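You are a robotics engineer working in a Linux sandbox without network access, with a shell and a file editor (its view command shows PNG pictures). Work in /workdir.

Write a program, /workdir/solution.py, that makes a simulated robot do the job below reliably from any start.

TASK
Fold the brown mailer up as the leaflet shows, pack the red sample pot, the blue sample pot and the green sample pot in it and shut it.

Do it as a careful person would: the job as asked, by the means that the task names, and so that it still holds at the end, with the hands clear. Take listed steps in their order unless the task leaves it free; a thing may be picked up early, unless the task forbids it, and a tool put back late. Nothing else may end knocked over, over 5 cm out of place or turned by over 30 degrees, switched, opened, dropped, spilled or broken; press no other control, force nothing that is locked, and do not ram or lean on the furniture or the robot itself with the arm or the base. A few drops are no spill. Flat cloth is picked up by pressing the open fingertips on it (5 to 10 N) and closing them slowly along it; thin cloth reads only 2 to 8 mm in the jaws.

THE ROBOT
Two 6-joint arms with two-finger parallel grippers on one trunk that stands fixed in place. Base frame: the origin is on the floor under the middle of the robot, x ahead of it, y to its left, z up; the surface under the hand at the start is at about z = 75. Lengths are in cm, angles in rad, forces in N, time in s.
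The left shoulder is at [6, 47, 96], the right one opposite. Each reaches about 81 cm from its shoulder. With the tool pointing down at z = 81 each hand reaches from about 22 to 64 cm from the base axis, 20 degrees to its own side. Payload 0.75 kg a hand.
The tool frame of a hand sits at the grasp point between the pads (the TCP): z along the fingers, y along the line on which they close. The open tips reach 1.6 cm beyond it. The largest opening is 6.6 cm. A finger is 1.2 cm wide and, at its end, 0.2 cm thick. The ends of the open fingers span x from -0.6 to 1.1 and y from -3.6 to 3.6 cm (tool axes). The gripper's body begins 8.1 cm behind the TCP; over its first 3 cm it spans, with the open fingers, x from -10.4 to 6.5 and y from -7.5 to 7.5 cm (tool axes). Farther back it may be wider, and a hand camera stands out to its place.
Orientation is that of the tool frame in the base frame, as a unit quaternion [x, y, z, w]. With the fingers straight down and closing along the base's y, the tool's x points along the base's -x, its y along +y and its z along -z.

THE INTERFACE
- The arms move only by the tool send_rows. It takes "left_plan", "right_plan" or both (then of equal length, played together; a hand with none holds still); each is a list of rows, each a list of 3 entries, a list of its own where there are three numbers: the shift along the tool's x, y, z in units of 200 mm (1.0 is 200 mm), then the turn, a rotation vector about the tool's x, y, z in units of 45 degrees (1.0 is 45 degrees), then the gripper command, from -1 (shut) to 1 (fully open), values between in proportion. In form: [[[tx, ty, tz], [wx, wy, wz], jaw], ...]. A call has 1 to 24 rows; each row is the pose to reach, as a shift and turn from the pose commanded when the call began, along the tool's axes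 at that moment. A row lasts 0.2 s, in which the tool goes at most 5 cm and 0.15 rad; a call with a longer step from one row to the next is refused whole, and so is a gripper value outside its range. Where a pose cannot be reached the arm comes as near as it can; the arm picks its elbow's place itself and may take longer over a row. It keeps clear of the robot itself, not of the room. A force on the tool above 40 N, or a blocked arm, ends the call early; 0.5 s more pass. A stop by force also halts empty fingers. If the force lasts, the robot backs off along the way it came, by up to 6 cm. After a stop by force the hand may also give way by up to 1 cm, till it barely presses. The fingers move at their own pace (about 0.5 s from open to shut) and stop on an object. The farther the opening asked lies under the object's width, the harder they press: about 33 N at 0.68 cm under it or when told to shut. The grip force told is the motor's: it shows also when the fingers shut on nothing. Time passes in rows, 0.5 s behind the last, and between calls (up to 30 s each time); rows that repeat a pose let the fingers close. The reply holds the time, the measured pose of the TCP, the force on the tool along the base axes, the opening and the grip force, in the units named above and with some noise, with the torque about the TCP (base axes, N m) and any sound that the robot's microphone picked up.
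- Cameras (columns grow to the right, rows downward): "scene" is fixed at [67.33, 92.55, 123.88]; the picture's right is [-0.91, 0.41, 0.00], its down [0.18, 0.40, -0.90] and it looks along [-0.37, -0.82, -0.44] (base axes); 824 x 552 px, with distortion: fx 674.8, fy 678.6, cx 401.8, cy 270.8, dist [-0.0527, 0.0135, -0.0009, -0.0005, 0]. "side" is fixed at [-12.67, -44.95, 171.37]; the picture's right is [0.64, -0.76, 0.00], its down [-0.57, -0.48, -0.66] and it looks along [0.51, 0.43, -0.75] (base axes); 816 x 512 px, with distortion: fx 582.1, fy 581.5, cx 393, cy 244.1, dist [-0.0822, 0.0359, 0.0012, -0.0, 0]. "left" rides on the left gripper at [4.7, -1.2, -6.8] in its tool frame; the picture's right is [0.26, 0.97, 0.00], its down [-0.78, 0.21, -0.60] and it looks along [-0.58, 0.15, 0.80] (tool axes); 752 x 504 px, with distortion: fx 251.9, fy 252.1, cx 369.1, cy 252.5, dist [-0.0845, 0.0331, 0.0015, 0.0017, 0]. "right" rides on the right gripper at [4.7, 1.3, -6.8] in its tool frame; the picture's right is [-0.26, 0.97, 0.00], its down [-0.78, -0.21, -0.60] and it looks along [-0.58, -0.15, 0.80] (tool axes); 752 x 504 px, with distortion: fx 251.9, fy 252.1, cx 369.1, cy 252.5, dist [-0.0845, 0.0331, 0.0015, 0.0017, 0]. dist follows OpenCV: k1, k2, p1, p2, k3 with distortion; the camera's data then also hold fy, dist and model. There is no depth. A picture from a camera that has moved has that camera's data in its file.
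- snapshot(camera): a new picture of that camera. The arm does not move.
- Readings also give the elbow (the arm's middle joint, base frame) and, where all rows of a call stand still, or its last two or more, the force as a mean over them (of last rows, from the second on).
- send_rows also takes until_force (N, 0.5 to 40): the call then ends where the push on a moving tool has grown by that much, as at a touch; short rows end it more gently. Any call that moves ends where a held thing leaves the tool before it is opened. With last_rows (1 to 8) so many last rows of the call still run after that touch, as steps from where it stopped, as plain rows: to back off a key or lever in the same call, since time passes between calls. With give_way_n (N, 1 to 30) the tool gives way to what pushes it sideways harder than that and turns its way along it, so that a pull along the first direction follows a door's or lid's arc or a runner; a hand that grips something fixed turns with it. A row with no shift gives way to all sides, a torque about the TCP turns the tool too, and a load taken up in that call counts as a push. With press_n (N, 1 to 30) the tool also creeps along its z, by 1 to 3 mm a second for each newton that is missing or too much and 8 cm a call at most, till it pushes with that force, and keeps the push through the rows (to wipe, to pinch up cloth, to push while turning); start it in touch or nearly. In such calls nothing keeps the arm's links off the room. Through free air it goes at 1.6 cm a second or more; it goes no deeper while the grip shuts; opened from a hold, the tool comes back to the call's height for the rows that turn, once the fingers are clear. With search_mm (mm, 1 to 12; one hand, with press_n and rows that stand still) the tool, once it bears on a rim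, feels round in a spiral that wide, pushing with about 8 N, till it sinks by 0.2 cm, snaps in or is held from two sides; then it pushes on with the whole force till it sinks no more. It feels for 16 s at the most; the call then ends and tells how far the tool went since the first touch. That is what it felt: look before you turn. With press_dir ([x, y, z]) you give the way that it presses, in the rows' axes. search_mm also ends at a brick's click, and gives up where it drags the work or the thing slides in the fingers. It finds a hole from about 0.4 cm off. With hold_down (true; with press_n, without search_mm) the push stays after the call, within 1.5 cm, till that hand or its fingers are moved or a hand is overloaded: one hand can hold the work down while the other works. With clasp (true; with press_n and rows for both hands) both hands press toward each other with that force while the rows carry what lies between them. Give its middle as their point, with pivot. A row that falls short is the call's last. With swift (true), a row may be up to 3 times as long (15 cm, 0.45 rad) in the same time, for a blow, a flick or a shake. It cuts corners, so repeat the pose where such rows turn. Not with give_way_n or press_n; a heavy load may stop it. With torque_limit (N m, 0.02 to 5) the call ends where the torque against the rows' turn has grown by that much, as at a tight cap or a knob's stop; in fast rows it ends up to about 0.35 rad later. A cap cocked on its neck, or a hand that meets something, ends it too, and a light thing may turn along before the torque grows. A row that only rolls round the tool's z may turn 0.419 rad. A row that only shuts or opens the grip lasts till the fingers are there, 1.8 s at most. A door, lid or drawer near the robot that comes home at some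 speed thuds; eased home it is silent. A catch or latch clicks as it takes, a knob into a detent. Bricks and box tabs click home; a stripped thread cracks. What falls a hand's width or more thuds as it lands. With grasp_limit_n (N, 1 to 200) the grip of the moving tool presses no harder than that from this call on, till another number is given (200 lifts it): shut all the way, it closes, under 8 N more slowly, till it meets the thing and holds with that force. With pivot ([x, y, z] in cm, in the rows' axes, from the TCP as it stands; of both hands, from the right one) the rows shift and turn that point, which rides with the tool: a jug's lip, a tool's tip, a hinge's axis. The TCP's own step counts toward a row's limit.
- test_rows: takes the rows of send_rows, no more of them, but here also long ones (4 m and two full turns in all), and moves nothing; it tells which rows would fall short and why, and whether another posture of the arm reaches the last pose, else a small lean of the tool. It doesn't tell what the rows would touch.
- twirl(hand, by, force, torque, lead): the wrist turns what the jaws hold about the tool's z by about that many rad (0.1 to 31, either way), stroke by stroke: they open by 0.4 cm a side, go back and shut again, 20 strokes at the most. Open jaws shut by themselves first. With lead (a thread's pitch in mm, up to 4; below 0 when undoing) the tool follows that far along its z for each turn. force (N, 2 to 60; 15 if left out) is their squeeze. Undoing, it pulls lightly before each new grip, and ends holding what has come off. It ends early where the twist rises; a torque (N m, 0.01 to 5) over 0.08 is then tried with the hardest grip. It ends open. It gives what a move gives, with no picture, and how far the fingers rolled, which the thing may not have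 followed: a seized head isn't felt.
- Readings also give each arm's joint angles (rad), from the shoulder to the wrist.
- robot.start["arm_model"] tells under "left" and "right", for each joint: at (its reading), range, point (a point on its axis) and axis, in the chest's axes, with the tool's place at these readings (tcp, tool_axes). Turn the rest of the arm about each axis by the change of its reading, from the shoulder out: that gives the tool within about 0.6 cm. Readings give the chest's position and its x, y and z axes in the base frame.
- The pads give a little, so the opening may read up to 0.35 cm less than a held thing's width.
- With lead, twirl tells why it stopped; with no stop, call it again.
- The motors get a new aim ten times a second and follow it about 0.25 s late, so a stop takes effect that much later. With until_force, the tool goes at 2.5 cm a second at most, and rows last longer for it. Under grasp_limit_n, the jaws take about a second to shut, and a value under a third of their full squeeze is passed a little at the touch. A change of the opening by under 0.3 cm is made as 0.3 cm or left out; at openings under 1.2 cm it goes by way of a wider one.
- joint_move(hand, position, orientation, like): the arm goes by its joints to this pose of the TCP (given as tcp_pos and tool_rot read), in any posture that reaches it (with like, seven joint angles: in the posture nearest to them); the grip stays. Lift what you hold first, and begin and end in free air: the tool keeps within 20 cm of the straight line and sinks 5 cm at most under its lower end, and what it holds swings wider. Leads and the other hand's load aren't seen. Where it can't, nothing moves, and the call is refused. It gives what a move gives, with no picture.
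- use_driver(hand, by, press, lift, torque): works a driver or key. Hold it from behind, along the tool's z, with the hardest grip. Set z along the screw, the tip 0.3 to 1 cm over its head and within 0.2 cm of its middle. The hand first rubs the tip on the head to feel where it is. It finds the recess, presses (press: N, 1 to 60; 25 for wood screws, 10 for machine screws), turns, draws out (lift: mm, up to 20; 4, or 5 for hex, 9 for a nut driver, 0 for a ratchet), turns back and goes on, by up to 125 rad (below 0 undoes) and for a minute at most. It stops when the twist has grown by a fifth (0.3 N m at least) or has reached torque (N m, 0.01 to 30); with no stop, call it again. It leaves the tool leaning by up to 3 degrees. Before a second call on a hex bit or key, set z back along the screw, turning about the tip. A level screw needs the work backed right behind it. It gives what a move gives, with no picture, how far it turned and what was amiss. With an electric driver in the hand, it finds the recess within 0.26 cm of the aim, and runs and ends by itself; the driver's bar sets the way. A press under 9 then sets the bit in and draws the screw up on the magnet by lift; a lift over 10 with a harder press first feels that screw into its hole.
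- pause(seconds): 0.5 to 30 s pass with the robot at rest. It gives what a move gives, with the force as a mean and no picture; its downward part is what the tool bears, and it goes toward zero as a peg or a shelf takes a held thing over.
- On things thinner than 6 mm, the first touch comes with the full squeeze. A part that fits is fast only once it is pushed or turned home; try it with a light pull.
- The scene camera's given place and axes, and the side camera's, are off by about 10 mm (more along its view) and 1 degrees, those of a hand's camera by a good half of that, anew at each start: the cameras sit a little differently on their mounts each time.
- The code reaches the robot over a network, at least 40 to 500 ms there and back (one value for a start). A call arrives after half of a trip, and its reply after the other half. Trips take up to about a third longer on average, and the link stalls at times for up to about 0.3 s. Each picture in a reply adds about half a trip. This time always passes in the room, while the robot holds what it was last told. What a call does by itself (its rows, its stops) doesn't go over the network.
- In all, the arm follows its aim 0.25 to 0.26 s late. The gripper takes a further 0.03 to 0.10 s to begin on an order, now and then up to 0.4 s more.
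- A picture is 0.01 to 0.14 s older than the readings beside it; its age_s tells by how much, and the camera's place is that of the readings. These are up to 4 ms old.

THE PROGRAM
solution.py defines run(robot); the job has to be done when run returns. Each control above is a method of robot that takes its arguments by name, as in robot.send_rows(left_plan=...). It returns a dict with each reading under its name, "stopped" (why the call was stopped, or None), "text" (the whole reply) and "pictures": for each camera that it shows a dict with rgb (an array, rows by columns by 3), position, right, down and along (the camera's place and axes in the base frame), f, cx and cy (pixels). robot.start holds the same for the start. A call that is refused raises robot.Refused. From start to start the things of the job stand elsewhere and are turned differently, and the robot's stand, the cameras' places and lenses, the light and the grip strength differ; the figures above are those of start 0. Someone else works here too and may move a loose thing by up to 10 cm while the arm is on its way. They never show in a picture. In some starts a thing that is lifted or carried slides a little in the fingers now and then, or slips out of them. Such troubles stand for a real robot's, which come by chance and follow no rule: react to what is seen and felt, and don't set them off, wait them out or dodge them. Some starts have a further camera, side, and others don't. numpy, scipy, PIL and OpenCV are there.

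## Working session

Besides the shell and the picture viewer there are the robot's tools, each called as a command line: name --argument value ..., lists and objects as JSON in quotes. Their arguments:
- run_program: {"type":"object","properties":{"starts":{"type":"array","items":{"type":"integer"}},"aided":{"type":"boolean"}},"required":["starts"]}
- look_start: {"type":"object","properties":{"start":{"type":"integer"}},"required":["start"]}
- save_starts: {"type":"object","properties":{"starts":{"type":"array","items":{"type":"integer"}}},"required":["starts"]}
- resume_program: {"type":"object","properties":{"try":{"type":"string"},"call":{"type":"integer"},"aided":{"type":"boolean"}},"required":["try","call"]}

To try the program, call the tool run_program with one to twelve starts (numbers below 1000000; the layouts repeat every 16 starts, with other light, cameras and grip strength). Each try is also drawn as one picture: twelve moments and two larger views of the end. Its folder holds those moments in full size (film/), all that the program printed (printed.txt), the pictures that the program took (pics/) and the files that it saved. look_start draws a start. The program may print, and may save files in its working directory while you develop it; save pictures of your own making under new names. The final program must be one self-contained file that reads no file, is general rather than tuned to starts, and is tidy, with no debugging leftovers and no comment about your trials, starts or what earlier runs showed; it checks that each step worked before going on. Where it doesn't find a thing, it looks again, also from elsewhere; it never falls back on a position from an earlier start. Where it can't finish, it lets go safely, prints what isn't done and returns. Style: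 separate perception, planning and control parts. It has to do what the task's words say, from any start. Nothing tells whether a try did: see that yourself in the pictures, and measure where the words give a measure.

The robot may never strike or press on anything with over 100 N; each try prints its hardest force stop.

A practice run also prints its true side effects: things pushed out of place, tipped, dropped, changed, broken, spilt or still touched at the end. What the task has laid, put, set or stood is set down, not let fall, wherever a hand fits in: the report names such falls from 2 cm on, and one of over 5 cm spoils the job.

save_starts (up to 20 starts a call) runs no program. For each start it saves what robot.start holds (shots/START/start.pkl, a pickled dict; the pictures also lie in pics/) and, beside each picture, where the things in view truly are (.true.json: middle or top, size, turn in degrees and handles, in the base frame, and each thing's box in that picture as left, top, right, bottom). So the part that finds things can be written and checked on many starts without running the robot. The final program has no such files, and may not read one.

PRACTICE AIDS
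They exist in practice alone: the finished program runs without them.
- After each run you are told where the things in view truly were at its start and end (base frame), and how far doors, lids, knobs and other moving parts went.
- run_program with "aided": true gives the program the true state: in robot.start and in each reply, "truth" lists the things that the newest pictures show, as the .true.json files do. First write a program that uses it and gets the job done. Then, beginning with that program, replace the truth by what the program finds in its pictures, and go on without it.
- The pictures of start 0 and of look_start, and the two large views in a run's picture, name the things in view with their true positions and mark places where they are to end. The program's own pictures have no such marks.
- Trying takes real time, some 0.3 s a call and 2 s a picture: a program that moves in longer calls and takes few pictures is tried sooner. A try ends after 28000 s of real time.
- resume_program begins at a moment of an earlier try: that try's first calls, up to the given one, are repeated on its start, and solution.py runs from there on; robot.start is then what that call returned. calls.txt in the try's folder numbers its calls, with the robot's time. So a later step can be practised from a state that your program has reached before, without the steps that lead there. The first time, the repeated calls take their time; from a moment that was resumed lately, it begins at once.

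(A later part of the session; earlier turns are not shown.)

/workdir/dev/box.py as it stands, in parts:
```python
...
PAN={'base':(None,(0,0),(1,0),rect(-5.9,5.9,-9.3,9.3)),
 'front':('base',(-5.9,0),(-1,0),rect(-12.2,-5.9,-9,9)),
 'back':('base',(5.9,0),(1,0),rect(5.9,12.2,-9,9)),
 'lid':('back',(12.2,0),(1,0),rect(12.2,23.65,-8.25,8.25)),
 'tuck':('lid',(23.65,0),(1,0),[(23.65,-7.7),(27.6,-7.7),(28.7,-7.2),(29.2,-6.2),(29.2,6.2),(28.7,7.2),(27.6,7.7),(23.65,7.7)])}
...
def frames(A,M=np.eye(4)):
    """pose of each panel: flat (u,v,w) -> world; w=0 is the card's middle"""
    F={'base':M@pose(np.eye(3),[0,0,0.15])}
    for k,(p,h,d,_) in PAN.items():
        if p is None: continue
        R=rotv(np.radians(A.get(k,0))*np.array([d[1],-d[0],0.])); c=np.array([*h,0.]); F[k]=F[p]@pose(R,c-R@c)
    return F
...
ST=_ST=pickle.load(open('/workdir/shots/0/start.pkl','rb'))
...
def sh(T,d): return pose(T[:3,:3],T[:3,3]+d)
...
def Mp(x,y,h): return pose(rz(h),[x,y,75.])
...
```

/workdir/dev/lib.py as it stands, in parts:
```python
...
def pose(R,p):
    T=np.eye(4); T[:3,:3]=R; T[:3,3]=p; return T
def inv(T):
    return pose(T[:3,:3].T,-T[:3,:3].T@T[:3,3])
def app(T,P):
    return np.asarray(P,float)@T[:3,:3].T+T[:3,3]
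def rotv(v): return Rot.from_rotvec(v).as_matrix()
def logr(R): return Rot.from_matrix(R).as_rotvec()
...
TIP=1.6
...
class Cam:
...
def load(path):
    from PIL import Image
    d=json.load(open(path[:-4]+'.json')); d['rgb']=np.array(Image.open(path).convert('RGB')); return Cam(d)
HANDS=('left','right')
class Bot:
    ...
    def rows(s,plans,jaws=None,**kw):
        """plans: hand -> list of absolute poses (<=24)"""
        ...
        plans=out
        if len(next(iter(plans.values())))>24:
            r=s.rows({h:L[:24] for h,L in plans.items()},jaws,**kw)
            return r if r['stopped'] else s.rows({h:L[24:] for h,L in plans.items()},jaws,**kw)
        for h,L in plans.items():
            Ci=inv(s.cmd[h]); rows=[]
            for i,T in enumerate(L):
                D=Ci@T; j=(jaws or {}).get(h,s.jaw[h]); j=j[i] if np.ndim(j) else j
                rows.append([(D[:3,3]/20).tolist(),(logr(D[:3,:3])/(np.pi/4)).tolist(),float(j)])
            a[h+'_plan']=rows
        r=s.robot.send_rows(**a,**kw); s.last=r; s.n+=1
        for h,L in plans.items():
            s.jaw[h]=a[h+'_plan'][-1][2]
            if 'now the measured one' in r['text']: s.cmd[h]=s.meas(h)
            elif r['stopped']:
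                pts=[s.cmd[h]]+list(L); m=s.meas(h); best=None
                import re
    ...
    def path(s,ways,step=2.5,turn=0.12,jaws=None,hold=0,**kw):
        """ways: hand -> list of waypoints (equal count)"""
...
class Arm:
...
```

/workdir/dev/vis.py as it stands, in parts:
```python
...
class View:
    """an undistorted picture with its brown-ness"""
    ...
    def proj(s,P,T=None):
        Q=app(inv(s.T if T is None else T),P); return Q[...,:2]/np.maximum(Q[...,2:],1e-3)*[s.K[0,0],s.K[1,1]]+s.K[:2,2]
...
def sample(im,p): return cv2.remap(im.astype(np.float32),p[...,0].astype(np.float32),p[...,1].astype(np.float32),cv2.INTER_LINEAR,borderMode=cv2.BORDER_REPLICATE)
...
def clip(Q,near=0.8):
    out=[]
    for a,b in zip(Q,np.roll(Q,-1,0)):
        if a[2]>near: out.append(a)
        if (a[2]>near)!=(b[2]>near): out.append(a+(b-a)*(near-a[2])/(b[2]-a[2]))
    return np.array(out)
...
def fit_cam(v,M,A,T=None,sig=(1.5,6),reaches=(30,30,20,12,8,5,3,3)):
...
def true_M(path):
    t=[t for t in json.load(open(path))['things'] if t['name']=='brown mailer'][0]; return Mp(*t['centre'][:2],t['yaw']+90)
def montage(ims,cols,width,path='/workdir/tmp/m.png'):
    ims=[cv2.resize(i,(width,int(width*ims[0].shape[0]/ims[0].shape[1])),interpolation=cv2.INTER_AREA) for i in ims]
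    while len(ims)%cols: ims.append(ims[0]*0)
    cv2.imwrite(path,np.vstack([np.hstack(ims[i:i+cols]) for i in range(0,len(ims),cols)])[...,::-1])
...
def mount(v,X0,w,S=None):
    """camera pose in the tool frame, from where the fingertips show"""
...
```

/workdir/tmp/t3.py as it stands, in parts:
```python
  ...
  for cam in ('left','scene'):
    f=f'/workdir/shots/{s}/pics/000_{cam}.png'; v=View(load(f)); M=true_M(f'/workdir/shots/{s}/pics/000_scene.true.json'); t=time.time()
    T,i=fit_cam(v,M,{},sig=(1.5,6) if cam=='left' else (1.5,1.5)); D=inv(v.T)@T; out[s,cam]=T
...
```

run_program --starts '[12,11,15]' --aided true

```text
start 12: the program ran to its end; ended at 194 s after 122 calls; force stops 0; side effects: none; picture: runs/028_start12/film.png
truly, at the start (base frame, cm): brown mailer middle [37.7, 11.9, 75.1], turned -83.0 degrees; red sample pot middle [27.1, -22.8, 77.2], turned -87.0 degrees; brown mailer inside top [38.1, 12.0, 75.3], turned -83.0 degrees; blue sample pot middle [34.6, -22.5, 77.2], turned -87.0 degrees; green sample pot middle [42.1, -22.1, 77.2], turned -87.0 degrees; brown mailer front wall middle [28.8, 10.9, 75.1], turned to 0.0 degrees (shut 90.0, open 0.0); brown mailer right front ear middle [30.2, -0.7, 75.1], turned to -0.0 degrees (shut 90.0, open 0.0); sample board middle [34.6, -22.5, 75.2], turned -87.0 degrees; brown mailer right outer wall middle [39.2, -0.5, 75.1], turned to -0.0 degrees (shut 90.0, open 0.0); brown mailer right wall top middle [39.6, -4.0, 75.1], turned to 0.0 degrees (shut 90.0, open 0.0); brown mailer back wall middle [46.8, 13.0, 75.1], turned to -0.0 degrees (shut 90.0, open 0.0); brown mailer right inner wall middle [40.0, -7.4, 75.1], turned to 0.0 degrees (shut 90.0, open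 0.0); brown mailer right back ear middle [48.0, 1.4, 75.1], turned to 0.0 degrees (shut 90.0, open 0.0); brown mailer left front ear middle [27.5, 22.4, 75.1], turned to -0.0 degrees (shut 90.0, open 0.0); brown mailer left outer wall middle [36.3, 24.3, 75.1], turned to -0.0 degrees (shut 90.0, open 0.0); brown mailer left back ear middle [45.3, 24.5, 75.1], turned to 0.0 degrees (shut 90.0, open 0.0)
truly, at the end (base frame, cm): brown mailer middle [37.7, 11.9, 75.1], turned -83.0 degrees; red sample pot middle [27.1, -22.8, 77.2], turned -87.0 degrees; brown mailer inside top [38.1, 12.0, 75.3], turned -83.0 degrees; blue sample pot middle [34.6, -22.5, 77.2], turned -87.0 degrees; green sample pot middle [42.1, -22.1, 77.2], turned -87.0 degrees; brown mailer right wall top middle [39.6, -4.0, 75.1], turned to 0.0 degrees (shut 90.0, open 0.0); brown mailer right inner wall middle [40.0, -7.4, 75.1], turned to 0.0 degrees (shut 90.0, open 0.0); brown mailer right back ear middle [48.0, 1.4, 75.1], turned to 0.0 degrees (shut 90.0, open 0.0); brown mailer right outer wall middle [39.2, -0.5, 75.1], turned to -0.0 degrees (shut 90.0, open 0.0); brown mailer right lid wing middle [56.9, 3.5, 75.1], turned to 0.0 degrees (shut 90.0, open 0.0); brown mailer right front ear middle [30.2, -0.7, 75.1], turned to -0.0 degrees (shut 90.0, open 0.0); brown mailer back wall middle [46.8, 13.0, 75.1], turned to -0.0 degrees (shut 90.0, open 0.0); sample board middle [34.6, -22.5, 75.2], turned -87.0 degrees; brown mailer lid middle [55.6, 14.0, 75.1], turned to -0.0 degrees (shut 90.0, open 0.0); brown mailer front wall middle [28.8, 10.9, 75.1], turned to 0.0 degrees (shut 90.0, open 0.0); brown mailer tuck flap middle [64.0, 15.0, 75.1], turned to -0.0 degrees (shut 90.0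, open 0.0)
truly, parts that move: brown mailer front wall turns from 90 (shut) to 0 (open) degrees: 0 at the start, 0 to 0 on the way, 0 at the end; brown mailer right front ear turns from 90 (shut) to 0 (open) degrees: -0 at the start, -0 to -0 on the way, -0 at the end; brown mailer right outer wall turns from 90 (shut) to 0 (open) degrees: -0 at the start, -0 to -0 on the way, -0 at the end; brown mailer right wall top turns from 90 (shut) to 0 (open) degrees: 0 at the start, 0 to 0 on the way, 0 at the end; brown mailer back wall turns from 90 (shut) to 0 (open) degrees: -0 at the start, -0 to -0 on the way, -0 at the end; brown mailer right inner wall turns from 90 (shut) to 0 (open) degrees: 0 at the start, 0 to 0 on the way, 0 at the end; brown mailer right back ear turns from 90 (shut) to 0 (open) degrees: 0 at the start, 0 to 0 on the way, 0 at the end; brown mailer left front ear turns from 90 (shut) to 0 (open) degrees: -0 at the start, -0 to -0 on the way, -0 at the end

start 11: the program ran to its end; ended at 233 s after 122 calls; force stops 0; side effects: none; picture: runs/028_start11/film.png
truly, at the start (base frame, cm): brown mailer middle [36.1, 9.7, 75.1], turned -80.0 degrees; red sample pot middle [37.0, -18.7, 77.2], turned -85.0 degrees; brown mailer inside top [36.5, 9.7, 75.3], turned -80.0 degrees; blue sample pot middle [44.4, -18.1, 77.2], turned -85.0 degrees; green sample pot middle [51.9, -17.4, 77.2], turned -85.0 degrees; sample board middle [44.4, -18.1, 75.2], turned -85.0 degrees; brown mailer right inner wall middle [39.4, -9.4, 75.1], turned to 0.0 degrees (shut 90.0, open 0.0); brown mailer right wall top middle [38.9, -6.1, 75.1], turned to 0.0 degrees (shut 90.0, open 0.0); old toothbrush middle [48.0, -36.0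, 75.8], turned -86.0 degrees; brown mailer right outer wall middle [38.3, -2.6, 75.1], turned to -0.0 degrees (shut 90.0, open 0.0); brown mailer right front ear middle [29.3, -3.3, 75.1], turned to -0.0 degrees (shut 90.0, open 0.0); brown mailer front wall middle [27.2, 8.1, 75.1], turned to 0.0 degrees (shut 90.0, open 0.0); brown mailer right back ear middle [46.9, -0.2, 75.1], turned to 0.0 degrees (shut 90.0, open 0.0); spray bottle trigger middle [48.1, -50.7, 97.5], turned to -0.0 degrees (shut 0.0, open 20.0); brown mailer left front ear middle [25.4, 19.6, 75.1], turned to -0.0 degrees (shut 90.0, open 0.0); brown mailer left outer wall middle [34.0, 22.0, 75.1], turned to -0.0 degrees (shut 90.0, open 0.0)
truly, at the end (base frame, cm): brown mailer middle [36.1, 9.7, 75.1], turned -80.0 degrees; red sample pot middle [37.0, -18.7, 77.2], turned -85.0 degrees; brown mailer inside top [36.5, 9.7, 75.3], turned -80.0 degrees; blue sample pot middle [44.4, -18.1, 77.2], turned -85.0 degrees; green sample pot middle [51.9, -17.4, 77.2], turned -85.0 degrees; brown mailer front wall middle [27.2, 8.1, 75.1], turned to 0.0 degrees (shut 90.0, open 0.0); brown mailer left front ear middle [25.4, 19.6, 75.1], turned to -0.0 degrees (shut 90.0, open 0.0); brown mailer left outer wall middle [34.0, 22.0, 75.1], turned to -0.0 degrees (shut 90.0, open 0.0); brown mailer right front ear middle [29.3, -3.3, 75.1], turned to -0.0 degrees (shut 90.0, open 0.0); brown mailer left wall top middle [33.4, 25.4, 75.1], turned to 0.0 degrees (shut 90.0, open 0.0); brown mailer back wall middle [45.1, 11.2, 75.1], turned to -0.0 degrees (shut 90.0, open 0.0); brown mailer right outer wall middle [38.3, -2.6, 75.1], turned to -0.0 degrees (shut 90.0, open 0.0); brown mailer left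 back ear middle [42.9, 22.7, 75.1], turned to 0.0 degrees (shut 90.0, open 0.0); brown mailer left inner wall middle [32.8, 28.8, 75.1], turned to 0.0 degrees (shut 90.0, open 0.0); brown mailer right wall top middle [38.9, -6.1, 75.1], turned to 0.0 degrees (shut 90.0, open 0.0); brown mailer right back ear middle [46.9, -0.2, 75.1], turned to 0.0 degrees (shut 90.0, open 0.0)
truly, parts that move: brown mailer right inner wall turns from 90 (shut) to 0 (open) degrees: 0 at the start, 0 to 0 on the way, 0 at the end; brown mailer right wall top turns from 90 (shut) to 0 (open) degrees: 0 at the start, 0 to 0 on the way, 0 at the end; brown mailer right outer wall turns from 90 (shut) to 0 (open) degrees: -0 at the start, -0 to -0 on the way, -0 at the end; brown mailer right front ear turns from 90 (shut) to 0 (open) degrees: -0 at the start, -0 to -0 on the way, -0 at the end; brown mailer front wall turns from 90 (shut) to 0 (open) degrees: 0 at the start, 0 to 0 on the way, 0 at the end; brown mailer right back ear turns from 90 (shut) to 0 (open) degrees: 0 at the start, 0 to 0 on the way, 0 at the end; spray bottle trigger turns from 0 (shut) to 20 (open) degrees: -0 at the start, -0 to -0 on the way, -0 at the end; brown mailer left front ear turns from 90 (shut) to 0 (open) degrees: -0 at the start, -0 to -0 on the way, -0 at the end

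start 15: the program crashed; ended at 0 s after 1 calls; force stops 0; side effects: none; picture: runs/028_start15/film.png
truly, at the start (base frame, cm): brown mailer middle [39.4, 14.7, 75.1], turned -47.0 degrees; red sample pot middle [27.4, -15.1, 77.2], turned -99.0 degrees; brown mailer inside top [39.7, 15.0, 75.3], turned -47.0 degrees; blue sample pot middle [34.9, -16.3, 77.2], turned -99.0 degrees; green sample pot middle [42.3, -17.5, 77.2], turned -99.0 degrees; brown mailer front wall middle [32.7, 8.6, 75.1], turned to 0.0 degrees (shut 90.0, open 0.0); sample board middle [34.9, -16.3, 75.2], turned -99.0 degrees; brown mailer left front ear middle [25.0, 17.3, 75.1], turned to -0.0 degrees (shut 90.0, open 0.0); brown mailer left outer wall middle [30.9, 23.9, 75.1], turned to -0.0 degrees (shut 90.0, open 0.0); brown mailer right front ear middle [40.7, 0.1, 75.1], turned to -0.0 degrees (shut 90.0, open 0.0); brown mailer left wall top middle [28.6, 26.5, 75.1], turned to 0.0 degrees (shut 90.0, open 0.0); brown mailer back wall middle [46.1, 20.8, 75.1], turned to -0.0 degrees (shut 90.0, open 0.0); brown mailer right outer wall middle [47.8, 5.5, 75.1], turned to -0.0 degrees (shut 90.0, open 0.0); brown mailer left back ear middle [38.1, 29.3, 75.1], turned to 0.0 degrees (shut 90.0, open 0.0); brown mailer left inner wall middle [26.3, 29.0, 75.1], turned to 0.0 degrees (shut 90.0, open 0.0); brown mailer right wall top middle [50.2, 2.9, 75.1], turned to 0.0 degrees (shut 90.0, open 0.0)
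truly, at the end (base frame, cm): brown mailer middle [39.4, 14.7, 75.1], turned -47.0 degrees; red sample pot middle [27.4, -15.1, 77.2], turned -99.0 degrees; brown mailer inside top [39.7, 15.0, 75.3], turned -47.0 degrees; blue sample pot middle [34.9, -16.3, 77.2], turned -99.0 degrees; green sample pot middle [42.3, -17.5, 77.2], turned -99.0 degrees; brown mailer front wall middle [32.7, 8.6, 75.1], turned to 0.0 degrees (shut 90.0, open 0.0); sample board middle [34.9, -16.3, 75.2], turned -99.0 degrees; brown mailer left front ear middle [25.0, 17.3, 75.1], turned to -0.0 degrees (shut 90.0, open 0.0); brown mailer left outer wall middle [30.9, 23.9, 75.1], turned to -0.0 degrees (shut 90.0, open 0.0); brown mailer right front ear middle [40.7, 0.1, 75.1], turned to -0.0 degrees (shut 90.0, open 0.0); brown mailer left wall top middle [28.6, 26.5, 75.1], turned to 0.0 degrees (shut 90.0, open 0.0); brown mailer back wall middle [46.1, 20.8, 75.1], turned to -0.0 degrees (shut 90.0, open 0.0); brown mailer right outer wall middle [47.8, 5.5, 75.1], turned to -0.0 degrees (shut 90.0, open 0.0); brown mailer left back ear middle [38.1, 29.3, 75.1], turned to 0.0 degrees (shut 90.0, open 0.0); brown mailer left inner wall middle [26.3, 29.0, 75.1], turned to 0.0 degrees (shut 90.0, open 0.0); brown mailer right wall top middle [50.2, 2.9, 75.1], turned to 0.0 degrees (shut 90.0, open 0.0)
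truly, parts that move: brown mailer front wall turns from 90 (shut) to 0 (open) degrees: 0 at the start, 0 to 0 on the way, 0 at the end; brown mailer left front ear turns from 90 (shut) to 0 (open) degrees: -0 at the start, -0 to -0 on the way, -0 at the end; brown mailer left outer wall turns from 90 (shut) to 0 (open) degrees: -0 at the start, -0 to -0 on the way, -0 at the end; brown mailer right front ear turns from 90 (shut) to 0 (open) degrees: -0 at the start, -0 to -0 on the way, -0 at the end; brown mailer left wall top turns from 90 (shut) to 0 (open) degrees: 0 at the start, 0 to 0 on the way, 0 at the end; brown mailer back wall turns from 90 (shut) to 0 (open) degrees: -0 at the start, -0 to -0 on the way, -0 at the end; brown mailer right outer wall turns from 90 (shut) to 0 (open) degrees: -0 at the start, -0 to -0 on the way, -0 at the end; brown mailer left back ear turns from 90 (shut) to 0 (open) degrees: 0 at the start, 0 to 0 on the way, 0 at the end
Traceback (most recent call last):
  File "solution.py", line 7, in run
    b.travel('right',tip_pose(tilt(0,0),[32,-28,95]))
    ~~~~~~~~^^^^^^^^^^^^^^^^^^^^^^^^^^^^^^^^^^^^^^^^^
  File "/workdir/dev/ctl.py", line 44, in travel
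    r=s.rows({h:L[i:i+24]},None if jaw is None else {h:jaw})
  File "/workdir/dev/lib.py", line 77, in rows
    r=s.robot.send_rows(**a,**kw); s.last=r; s.n+=1
Refused: 1.0030303030303034 is not a number from -1 to 1
```

```bash
cd /workdir && sed -i "s/float(j)\])/float(np.clip(j,-1,1))])/" dev/lib.py && cat > tmp/t5.py <<'E'
import sys; sys.path.insert(0,'/workdir/dev')
from vis import *
out={}
for run in ('028_start12','028_start11'):
    M,st,D=pickle.load(open(f'/workdir/runs/{run}/cal.pkl','rb')); X={}; rows=[]
    for h in HANDS:
        v=View(Cam(st['pictures'][h])); Tt=pose(Rot.from_quat(st[h+'_tool_rot']).as_matrix(),st[h+'_tcp_pos']); X0=inv(Tt)@v.T; X[h]=mount(v,sh(X0,[-0.44,0,0]),6.6)[0]
    for h,pic,r,cmd in D:
        v=View(Cam(pic)); Tt=pose(Rot.from_quat(r[h+'_tool_rot']).as_matrix(),r[h+'_tcp_pos']); v.T=Tt@X[h]
        T,i=fit_cam(v,M,{},reaches=(40,40,30,20,12,8,5,3,3,3),sig=(3,10)); E=T@inv(X[h]); q=np.array(r[h+'_joint angles'])[Arm.J]
        dp=app(E,[0,0,TIP])-app(Tt,[0.44,0,TIP]); dr=np.degrees(logr(E[:3,:3]@Tt[:3,:3].T))
        rows.append((h,q,Tt,E,i,T))
        if run[-1]=='2': print(h[0],q,'dp',dp,'tool',Tt[:3,:3].T@dp,'dr',dr.round(1),(Tt[:3,:3].T@dr).round(1),i['inl'],i['tot'])
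    out[run]=(M,X,rows)
pickle.dump(out,open('/workdir/tmp/cal.pkl','wb'))
E
python3 tmp/t5.py
```

```text
l [ 1.14  0.35  1.63 -0.36  1.15  1.75] dp [-0.13 -0.62 -0.06] tool [ 0.39 -0.49 -0.05] dr [-0.7 -1.7  0.2] [ 1.2 -1.2 -0.5] 197 272
l [-0.13  0.16  2.18  0.92  1.19 -0.85] dp [-0.48  0.12 -0.47] tool [0.54 0.34 0.24] dr [1.9 0.  0.7] [-1.9 -0.2 -0.6] 245 292
l [ 0.77  0.26  1.7  -0.05  0.9   2.28] dp [-0.02 -0.33  0.06] tool [ 0.33 -0.02 -0.  ] dr [-0.2 -1.   0.5] [ 1.1  0.  -0.4] 168 240
l [ 0.67  0.43  1.35  0.02  1.31 -1.14] dp [ 0.06 -0.43 -0.08] tool [-0.4   0.15  0.1 ] dr [ 0.1 -1.5  0.7] [-1.4  0.4 -0.6] 183 246
l [ 0.98  0.33  1.43  2.94 -1.35  2.41] dp [-0.5   0.21  0.02] tool [ 0.12 -0.52 -0.1 ] dr [ 1.4 -0.3  1. ] [-0.   1.6 -0.7] 203 240
l [ 1.01  0.4   1.27  2.83 -1.42  0.03] dp [-0.94  0.16 -0.21] tool [-0.63  0.74 -0.05] dr [ 2.  -0.9  1. ] [ 1.8 -1.5 -0.5] 179 210
l [ 0.38  0.49  1.53 -2.56 -1.23 -1.13] dp [-1.28 -0.4  -0.06] tool [-0.12  1.23  0.53] dr [ 2.4  0.8 -1.4] [-0.4 -2.9  0.3] 123 178
l [ 0.12  0.5   1.73 -2.12 -1.24 -2.54] dp [-1.18 -0.21 -0.15] tool [0.54 1.   0.42] dr [ 1.   1.6 -1.1] [-2.   0.1 -0.7] 215 338
l [0.39 0.14 2.23 1.18 0.7  0.1 ] dp [-0.24 -0.11 -0.37] tool [0.13 0.3  0.32] dr [ 1.9 -0.2  1. ] [-1.2 -1.8 -0.3] 181 279
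l [ 0.66  0.22  1.58  0.05  1.25 -1.23] dp [-0.04 -0.54 -0.06] tool [-0.52  0.12  0.11] dr [ 0.1 -1.5  0.8] [-1.5  0.6 -0.7] 215 264
l [ 1.06  0.83  0.58 -0.26  1.84 -2.89] dp [-0.2  -0.17  0.06] tool [-0.03  0.24 -0.13] dr [-1.  -1.7  0.6] [ 0.5  1.7 -1.1] 154 223
l [ 0.91  0.33  1.51 -0.11  1.24  1.58] dp [-0.02 -0.4  -0.07] tool [ 0.26 -0.3   0.06] dr [-0.  -1.8  0.6] [ 1.  -1.4 -0.7] 180 255
l [ 0.61  0.34  1.44  0.23  1.36 -0.16] dp [ 0.03 -0.53 -0.15] tool [-0.36 -0.33  0.24] dr [ 0.8 -1.7  0.9] [-1.8 -0.9 -0.7] 178 266
l [ 0.85  0.34  1.46 -0.    1.29  0.14] dp [-0.01 -0.39 -0.16] tool [-0.24 -0.3   0.17] dr [-0.3 -2.   0.5] [-1.1 -1.7 -0.4] 185 263
l [ 1.04  0.26  1.53 -0.32  1.28 -0.41] dp [-0.01 -0.78  0.13] tool [-0.76  0.01 -0.19] dr [-0.7 -1.5  0.3] [-1.4 -0.6 -0.6] 216 247
l [0.13 0.27 2.18 1.3  0.97 0.06] dp [-0.48 -0.04 -0.6 ] tool [-0.01  0.69  0.34] dr [2.1 0.5 0.6] [-1.3 -1.7 -0.5] 183 288
l [ 0.83  0.06  1.85 -0.05  0.94  0.79] dp [ 0.01 -0.7   0.12] tool [-0.07 -0.71  0.02] dr [ 0.1 -1.6  0.7] [-0.4 -1.7 -0.4] 240 273
l [ 1.13  0.17  1.81 -0.43  1.07  0.51] dp [-0.23 -0.75 -0.05] tool [-0.39 -0.68 -0.07] dr [-0.8 -1.8 -0.1] [-0.8 -1.8 -0.3] 202 256
l [ 0.78 -0.07  2.14  0.12  0.7  -0.11] dp [-0.16 -0.6   0.07] tool [-0.32 -0.53  0.09] dr [-0.  -1.8  0.6] [-1.4 -1.3 -0. ] 215 271
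l [-0.05  0.07  2.41 -2.02 -1.03  2.35] dp [-1.2  -0.42  0.03] tool [ 1.23 -0.24  0.23] dr [ 0.   1.3 -0.8] [-0.1  1.4 -0.5] 270 336
l [0.8  0.35 1.41 0.05 1.38 0.84] dp [ 0.09 -0.46 -0.24] tool [-0.07 -0.45  0.26] dr [ 0.3 -2.   0.8] [-0.2 -2.  -0.7] 215 278
l [ 0.67  0.38  1.43  0.13  1.36 -0.85] dp [ 0.13 -0.49 -0.09] tool [-0.5   0.1   0.12] dr [ 0.5 -1.3  0.9] [-1.4  0.3 -0.8] 195 267
l [0.55 0.27 1.58 0.3  1.18 1.4 ] dp [ 0.14 -0.29 -0.15] tool [ 0.11 -0.25  0.22] dr [ 1.  -1.   1.1] [ 0.5 -1.5 -0.8] 164 248
l [ 0.38  0.42  1.59 -2.62 -1.08  1.8 ] dp [-0.95 -0.   -0.21] tool [ 0.18 -0.92  0.25] dr [ 1.1  1.4 -0.2] [ 1.2  1.2 -0.5] 176 249
l [0.72 0.64 1.03 0.1  1.49 1.84] dp [ 0.13 -0.1  -0.17] tool [ 0.02 -0.17  0.16] dr [ 0.2 -1.2  1. ] [ 1.1 -0.6 -0.9] 178 268
l [ 0.64  0.18  1.64 -2.92 -1.02  0.18] dp [-0.64  0.13 -0.48] tool [-0.74  0.    0.34] dr [1.6 1.8 0.1] [ 1.  -2.1 -0.5] 177 242
r [0.84 0.77 0.86 0.36 1.37 0.42] dp [ 0.    0.3  -0.31] tool [-0.12  0.14  0.39] dr [-0.4 -3.1  3.9] [ 1.6 -1.1 -4.6] 225 296
r [ 0.97  0.57  1.38 -2.97 -0.68  2.37] dp [-0.23  0.42  0.09] tool [-0.44  0.2   0.07] dr [-1.2 -2.7  4.9] [ 0.1  0.1 -5.7] 208 243
r [0.95 1.01 0.29 0.14 1.71 0.04] dp [-0.12  0.5  -0.07] tool [-0.31  0.38  0.17] dr [-0.8 -2.6  3.4] [ 2.1 -0.3 -3.7] 197 287
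r [1.07 0.52 1.49 0.02 0.64 0.23] dp [-0.25  0.56  0.06] tool [-0.23  0.56  0.13] dr [-0.8 -3.4  4.8] [ 0.4 -1.  -5.8] 191 259
r [ 0.72  0.91  0.71  0.55  1.34 -2.5 ] dp [-0.16  0.34 -0.41] tool [-0.06 -0.08  0.55] dr [-1.3 -2.6  4.1] [-2.2  0.2 -4.5] 160 228
r [1.01 0.69 0.98 0.12 1.23 0.96] dp [ 0.04  0.5  -0.06] tool [-0.05  0.47  0.19] dr [-0.9 -3.2  4. ] [ 0.8 -2.  -4.7] 197 264
r [ 1.13  0.81  0.83  3.02 -1.15  0.15] dp [-0.37  0.49  0.05] tool [ 0.23 -0.57 -0.01] dr [-2.2 -3.4  3.9] [-2.3  0.2 -5.1] 140 208
r [ 0.79  0.62  1.23  0.36  0.95 -1.32] dp [-0.16  0.45 -0.12] tool [-0.39  0.03  0.3 ] dr [-1.3 -2.7  4.4] [ 0.   1.2 -5.2] 227 293
r [ 1.1   0.45  1.54 -0.28  0.64 -1.69] dp [-0.41  0.45  0.09] tool [-0.46 -0.41 -0.06] dr [-1.5 -2.8  4.4] [ 0.6  0.7 -5.4] 147 210
r [ 0.63  0.69  1.33  0.81  0.91 -1.1 ] dp [-0.52  0.37 -0.31] tool [0.07 0.48 0.52] dr [-0.8 -3.3  4.1] [ 0.3  1.2 -5.2] 199 270
r [0.86 0.62 1.64 1.38 0.36 0.78] dp [-0.71  0.62 -0.21] tool [ 0.62 -0.58  0.46] dr [-1.6 -3.8  4.1] [ 0.8 -0.2 -5.8] 147 278
r [ 1.12  0.62  1.27  2.92 -0.81 -0.23] dp [-0.34  0.55  0.16] tool [ 0.56 -0.35 -0.08] dr [-2.3 -3.3  4.3] [-1.7 -0.4 -5.7] 142 200
r [ 1.22  0.79  0.76 -0.36  1.4  -0.03] dp [-0.08  0.66  0.43] tool [-0.68  0.12 -0.39] dr [-1.4 -2.1  3.7] [ 1.7 -0.7 -4.1] 207 259
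r [0.5  0.85 1.16 1.15 1.31 1.17] dp [-0.66  0.41 -0.9 ] tool [-0.47 -0.46  0.99] dr [-0.8 -3.8  3.1] [ 1.4 -2.3 -4.2] 229 343
```

```bash
cd /workdir && cat > tmp/t6.py <<'E'
import sys; sys.path.insert(0,'/workdir/dev')
from vis import *
from scipy.optimize import least_squares
C=pickle.load(open('/workdir/tmp/cal.pkl','rb'))
def grav(arm,q):
    T,P,A=arm.fk(q,True); pts=[((P[1]+P[2])/2,0.8,1),((P[2]+P[3])/2,0.9,3),(app(T,[-0.5,0,-11.5]),0.95,5)]
    return np.array([sum(np.cross(p-P[j],[0,0,-9.81*m])@A[j]/100 for p,m,k in pts if j<=k) for j in range(6)])
for run,(M,X,rows) in C.items():
  for h in HANDS:
    arm=Arm(ST,h); R=[r for r in rows if r[0]==h]; Q=[arm.ik(r[2],r[1])[0] for r in R]; G=[grav(arm,q) for q in Q]
    for mode in ('off','off+sag','off+sag+tool'):
        def res(z,raw=False):
            out=[]
            for r,q,g in zip(R,Q,G):
                T=arm.fk(q+z[:6]+(z[6:12]*g if 'sag' in mode else 0))@pose(np.eye(3),[0.44,0,0])
                if 'tool' in mode: T=T@pose(rotv(z[15:18]),z[12:15])
                B=M@pose(rz(z[18]),[0,0,0])@inv(M); E=B@r[3]; pc=inv(r[3])@M@np.array([4,0,0,1.])
                out.append(np.r_[(app(E,pc[:3])-app(T,pc[:3]))/0.1,np.degrees(logr(E[:3,:3]@T[:3,:3].T))/0.4] if not raw else np.r_[app(E,[0,0,TIP])-app(T,[0,0,TIP]),np.degrees(logr(E[:3,:3]@T[:3,:3].T))])
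            return np.array(out) if raw else np.r_[np.ravel(out),z[:6]/0.05,z[6:12]/0.03,z[12:15]/0.2,z[15:18]/0.01,z[18]/0.3]
        s=least_squares(res,np.zeros(19),loss='soft_l1'); z=s.x; e=res(z,True)
        print(run,h,mode,'rms',np.sqrt((e**2).mean(0)),'off',np.degrees(z[:6]).round(1),'sag',(z[6:12]*1e3).round(1),'tool',z[12:15],np.degrees(z[15:18]).round(1),'yaw %.2f'%z[18])
E
python3 tmp/t6.py
```

```text
028_start12 left off rms [0.16 0.17 0.08 0.37 0.37 0.26] off [ 0.7  0.   0.2 -1.1 -1.3  1. ] sag [0. 0. 0. 0. 0. 0.] tool [0. 0. 0.] [0. 0. 0.] yaw -0.74
028_start12 left off+sag rms [0.15 0.18 0.1  0.34 0.35 0.26] off [ 0.8 -0.5  0.6 -1.2 -1.3  1.1] sag [ 0.   1.1 -1.5  1.3 11.2  5.5] tool [0. 0. 0.] [0. 0. 0.] yaw -0.66
028_start12 left off+sag+tool rms [0.13 0.17 0.08 0.28 0.31 0.22] off [ 0.8 -0.1  0.1 -1.1 -1.3  1. ] sag [0.  0.2 0.6 3.1 1.2 3. ] tool [-0.05 -0.   -0.04] [-0.2 -0.3 -0. ] yaw -0.72
028_start12 right off rms [0.09 0.12 0.09 0.32 0.38 0.2 ] off [ 1.1  0.4 -0.7 -2.2 -0.3 -3. ] sag [0. 0. 0. 0. 0. 0.] tool [0. 0. 0.] [0. 0. 0.] yaw 0.00
028_start12 right off+sag rms [0.09 0.11 0.09 0.33 0.38 0.19] off [ 1.1  0.1  0.5 -2.2 -0.2 -3. ] sag [-0.   0.6 -5.3  2.2  7.9  0.3] tool [0. 0. 0.] [0. 0. 0.] yaw -0.01
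028_start12 right off+sag+tool rms [0.08 0.11 0.06 0.2  0.18 0.15] off [ 1.1  0.4 -0.4 -2.3 -0.1 -2.8] sag [-0.   0.1 -1.6 -0.5  1.8 -3. ] tool [-0.06  0.03 -0.03] [-0.3 -0.4 -0.1] yaw -0.08
028_start11 left off rms [0.19 0.24 0.11 0.34 0.43 0.18] off [ 1.5  0.7 -0.8 -4.5  0.8 -0. ] sag [0. 0. 0. 0. 0. 0.] tool [0. 0. 0.] [0. 0. 0.] yaw -0.26
028_start11 left off+sag rms [0.17 0.21 0.11 0.44 0.41 0.2 ] off [ 1.5  1.2 -0.6 -4.5  0.8 -0.1] sag [  0.   -1.   -1.3 -13.   -5.9   3.1] tool [0. 0. 0.] [0. 0. 0.] yaw -0.33
028_start11 left off+sag+tool rms [0.18 0.19 0.11 0.41 0.41 0.19] off [ 1.5  1.  -0.6 -4.5  0.8  0. ] sag [-0.  -1.  -0.6 -9.6 -1.5  3.9] tool [-0.09 -0.01  0.08] [ 0.1  0.2 -0. ] yaw -0.21
028_start11 right off rms [0.1  0.28 0.12 0.73 0.48 0.25] off [ 2.   0.6 -0.3 -5.2 -1.   5.3] sag [0. 0. 0. 0. 0. 0.] tool [0. 0. 0.] [0. 0. 0.] yaw 0.12
028_start11 right off+sag rms [0.11 0.24 0.12 0.7  0.47 0.23] off [ 2.1  0.8  1.2 -5.2 -1.   5.3] sag [-0.   0.1 -7.7 -8.3 22.4 -2.5] tool [0. 0. 0.] [0. 0. 0.] yaw 0.12
028_start11 right off+sag+tool rms [0.11 0.16 0.08 0.4  0.21 0.14] off [ 2.   0.8  0.9 -5.2 -1.   5. ] sag [ 0.   0.2 -6.7 -7.  12.1  0.4] tool [ 0.02  0.15 -0.03] [0.8 0.2 0.1] yaw 0.31
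```

```bash
cd /workdir
cat > tmp/t4.py <<'E'
import sys; sys.path.insert(0,'/workdir/dev')
from vis import *
S=4.4; xs=np.arange(90,10,-1/S); ys=np.arange(70,-36,-1/S); G=np.stack([*np.meshgrid(xs,ys,indexing='ij'),np.full((len(xs),len(ys)),75.)],-1)
px=lambda P:np.c_[(70-P[:,1])*S,(90-P[:,0])*S].astype(np.int32)
ims=[]
for s in range(16):
    v=View(load(f'/workdir/shots/{s}/pics/000_side.png')); M=true_M(f'/workdir/shots/{s}/pics/000_scene.true.json'); T,i=fit_cam(v,M,{},sig=(1.5,1.5))
    w=View(load(f'/workdir/shots/{s}/pics/000_left.png')); Tw,i=fit_cam(w,M,{})
    a=sample(v.rgb.astype(np.float32)/v.white*160,v.proj(G,T)); p=w.proj(G,Tw); b=sample(w.rgb.astype(np.float32)/w.white*160,p); ok=(sample(w.valid,p)>0.99)&(b.mean(2)>70)
    im=np.clip(np.where(ok[...,None],b,a),0,255).astype(np.uint8)
    F=frames({},Mp(39,28,-5))
    for k in F: cv2.polylines(im,[px(app(F[k],np.c_[PAN[k][3],np.zeros(len(PAN[k][3]))]))],True,(255,0,0),1)
    cv2.putText(im,str(s),(5,20),0,0.7,(255,255,0),2); ims.append(im)
montage(ims,4,466)
E
python3 tmp/t4.py
```

```text
(no output)
```

View /workdir/tmp/m.png

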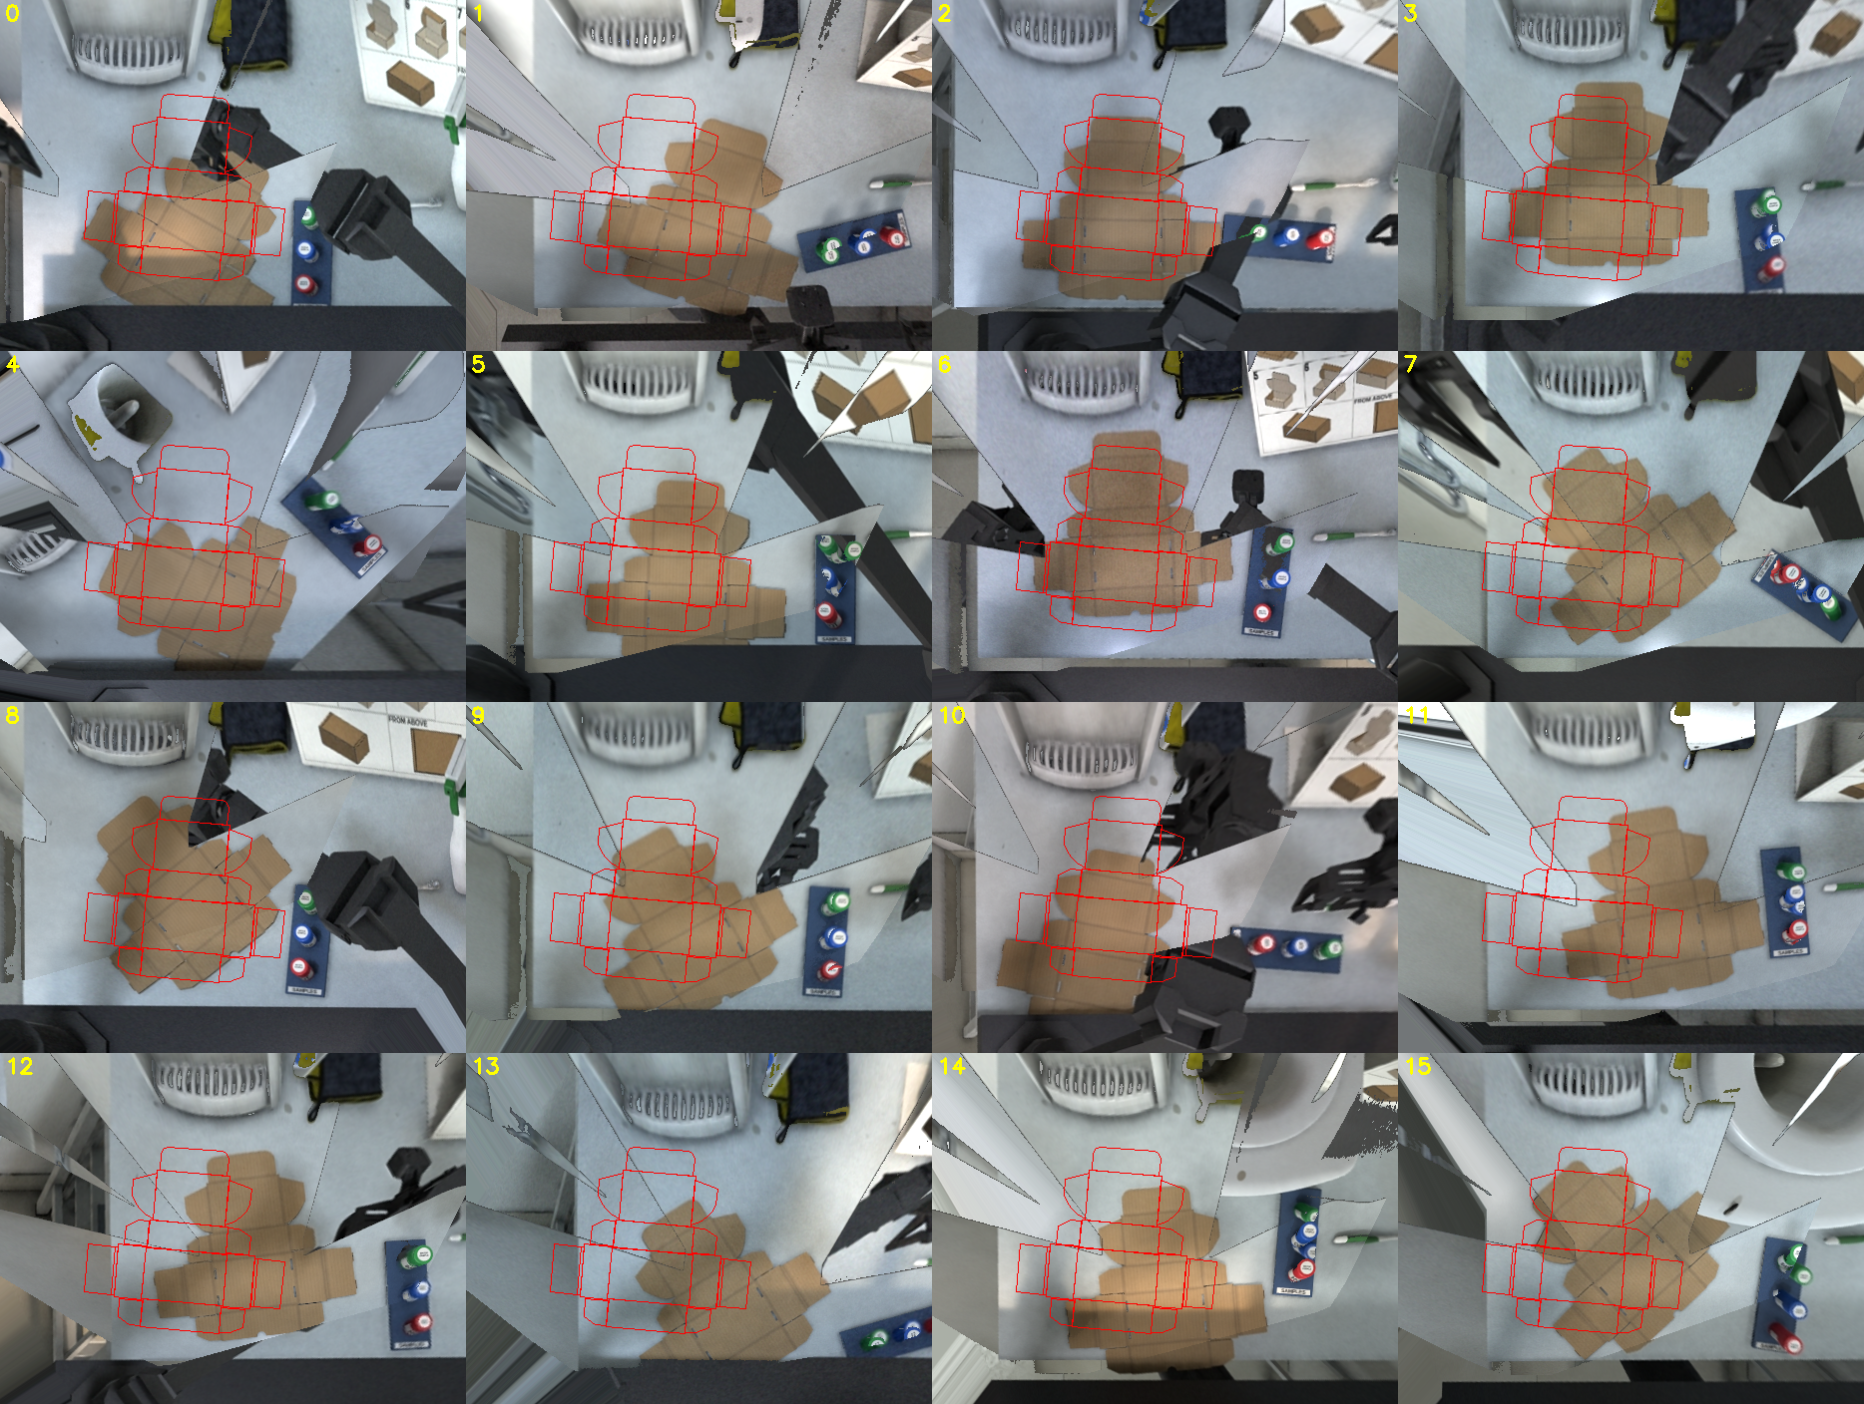

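```bash
cd /workdir
cat runs/028_start12/log.txt | grep -c refused; python3 - <<'E'
import sys; sys.path.insert(0,'/workdir/dev')
from box import *
M,st,D=pickle.load(open('/workdir/runs/028_start12/cal.pkl','rb'))
e=[]
for h,pic,r,cmd in D:
    a=Arm(st,h); T=pose(Rot.from_quat(r[h+'_tool_rot']).as_matrix(),r[h+'_tcp_pos']); q=np.array(r[h+'_joint angles'])[Arm.J]; F=a.fk(q); qc=a.ik(cmd,q)[0]
    e.append(np.r_[F[:3,3]-T[:3,3],np.degrees(logr(F[:3,:3]@T[:3,:3].T)),(qc-q)*1e3])
e=np.array(e); print(e.mean(0),e.std(0),sep='\n'); print(st['arm_model']['left']); print([k for k in st]); print(st['text'][-400:])
E
```

```text
0
[ -0.    -0.     0.    -0.    -0.01  -0.02   0.05 -21.12  -6.61   0.58  -0.73   1.11]
[ 0.03  0.03  0.04  0.08  0.06  0.08  2.46 18.88 13.44  4.96  7.3   4.45]
{'at': [0.94038, 0.45955, 0.0, 1.19782, 0.0, 1.49784, 0.93811], 'range': [[-3.05433, 3.05433], [-1.81514, 1.22173], [0.0, 0.0], [0.03491, 3.10669], [-3.05433, 3.05433], [-1.8326, 2.19911], [-3.05433, 3.05433]], 'point': [[6.0, 47.0, -4.8], [6.0, 47.0, 0.0], [6.0, 47.0, 0.0], [16.99, 31.94, 24.25], [28.74, 15.84, 22.51], [34.61, 7.8, 21.65], [34.52, 7.91, 11.18]], 'axis': [[0.0, 0.0, -1.0], [0.8078, 0.5895, 0.0], [0.0, 0.0, 0.0], [0.8078, 0.5895, 0.0], [-0.5873, 0.8048, 0.0866], [0.8078, 0.5895, 0.0], [0.0081, -0.0111, 0.9999]], 'slides': [False, False, False, False, False, False, False], 'tcp': [34.45, 8.02, 1.68], 'tool_axes': [[-1.0, 0.0015, 0.0073], [0.0016, 0.9999, 0.0111], [-0.0073, 0.0111, -0.9999]]}
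['stopped', 'text', 'time_s', 'left_tcp_pos', 'left_tool_rot', 'left_contact_force', 'left_moment', 'left_grip_width', 'left_grip_force', 'left_joint angles', 'left_elbow', 'right_tcp_pos', 'right_tool_rot', 'right_contact_force', 'right_moment', 'right_grip_width', 'right_grip_force', 'right_joint angles', 'right_elbow', 'chest position', 'chest axes', 'truth', 'pictures', 'arm_model']
ight_tcp_pos: [40.63, -20.09, 98.65]
right_tool_rot: [0.0, 1.0, -0.003, -0.004]
right_contact_force: [0.5, 0.1, 0.8]
right_moment: [0.02, 0.01, 0.01]
right_grip_width: 6.6
right_grip_force: 0.0
right_joint angles: [0.661, 0.295, 0.0, 1.421, 0.0, 1.438, 0.66]
right_elbow: [17.4, -38.2, 122.98]
chest position: [-0.01, -0.0, 96.0]
chest axes: [[1.0, -0.0002, 0.0], [0.0002, 1.0, 0.0], [0.0, 0.0, 1.0]]
```

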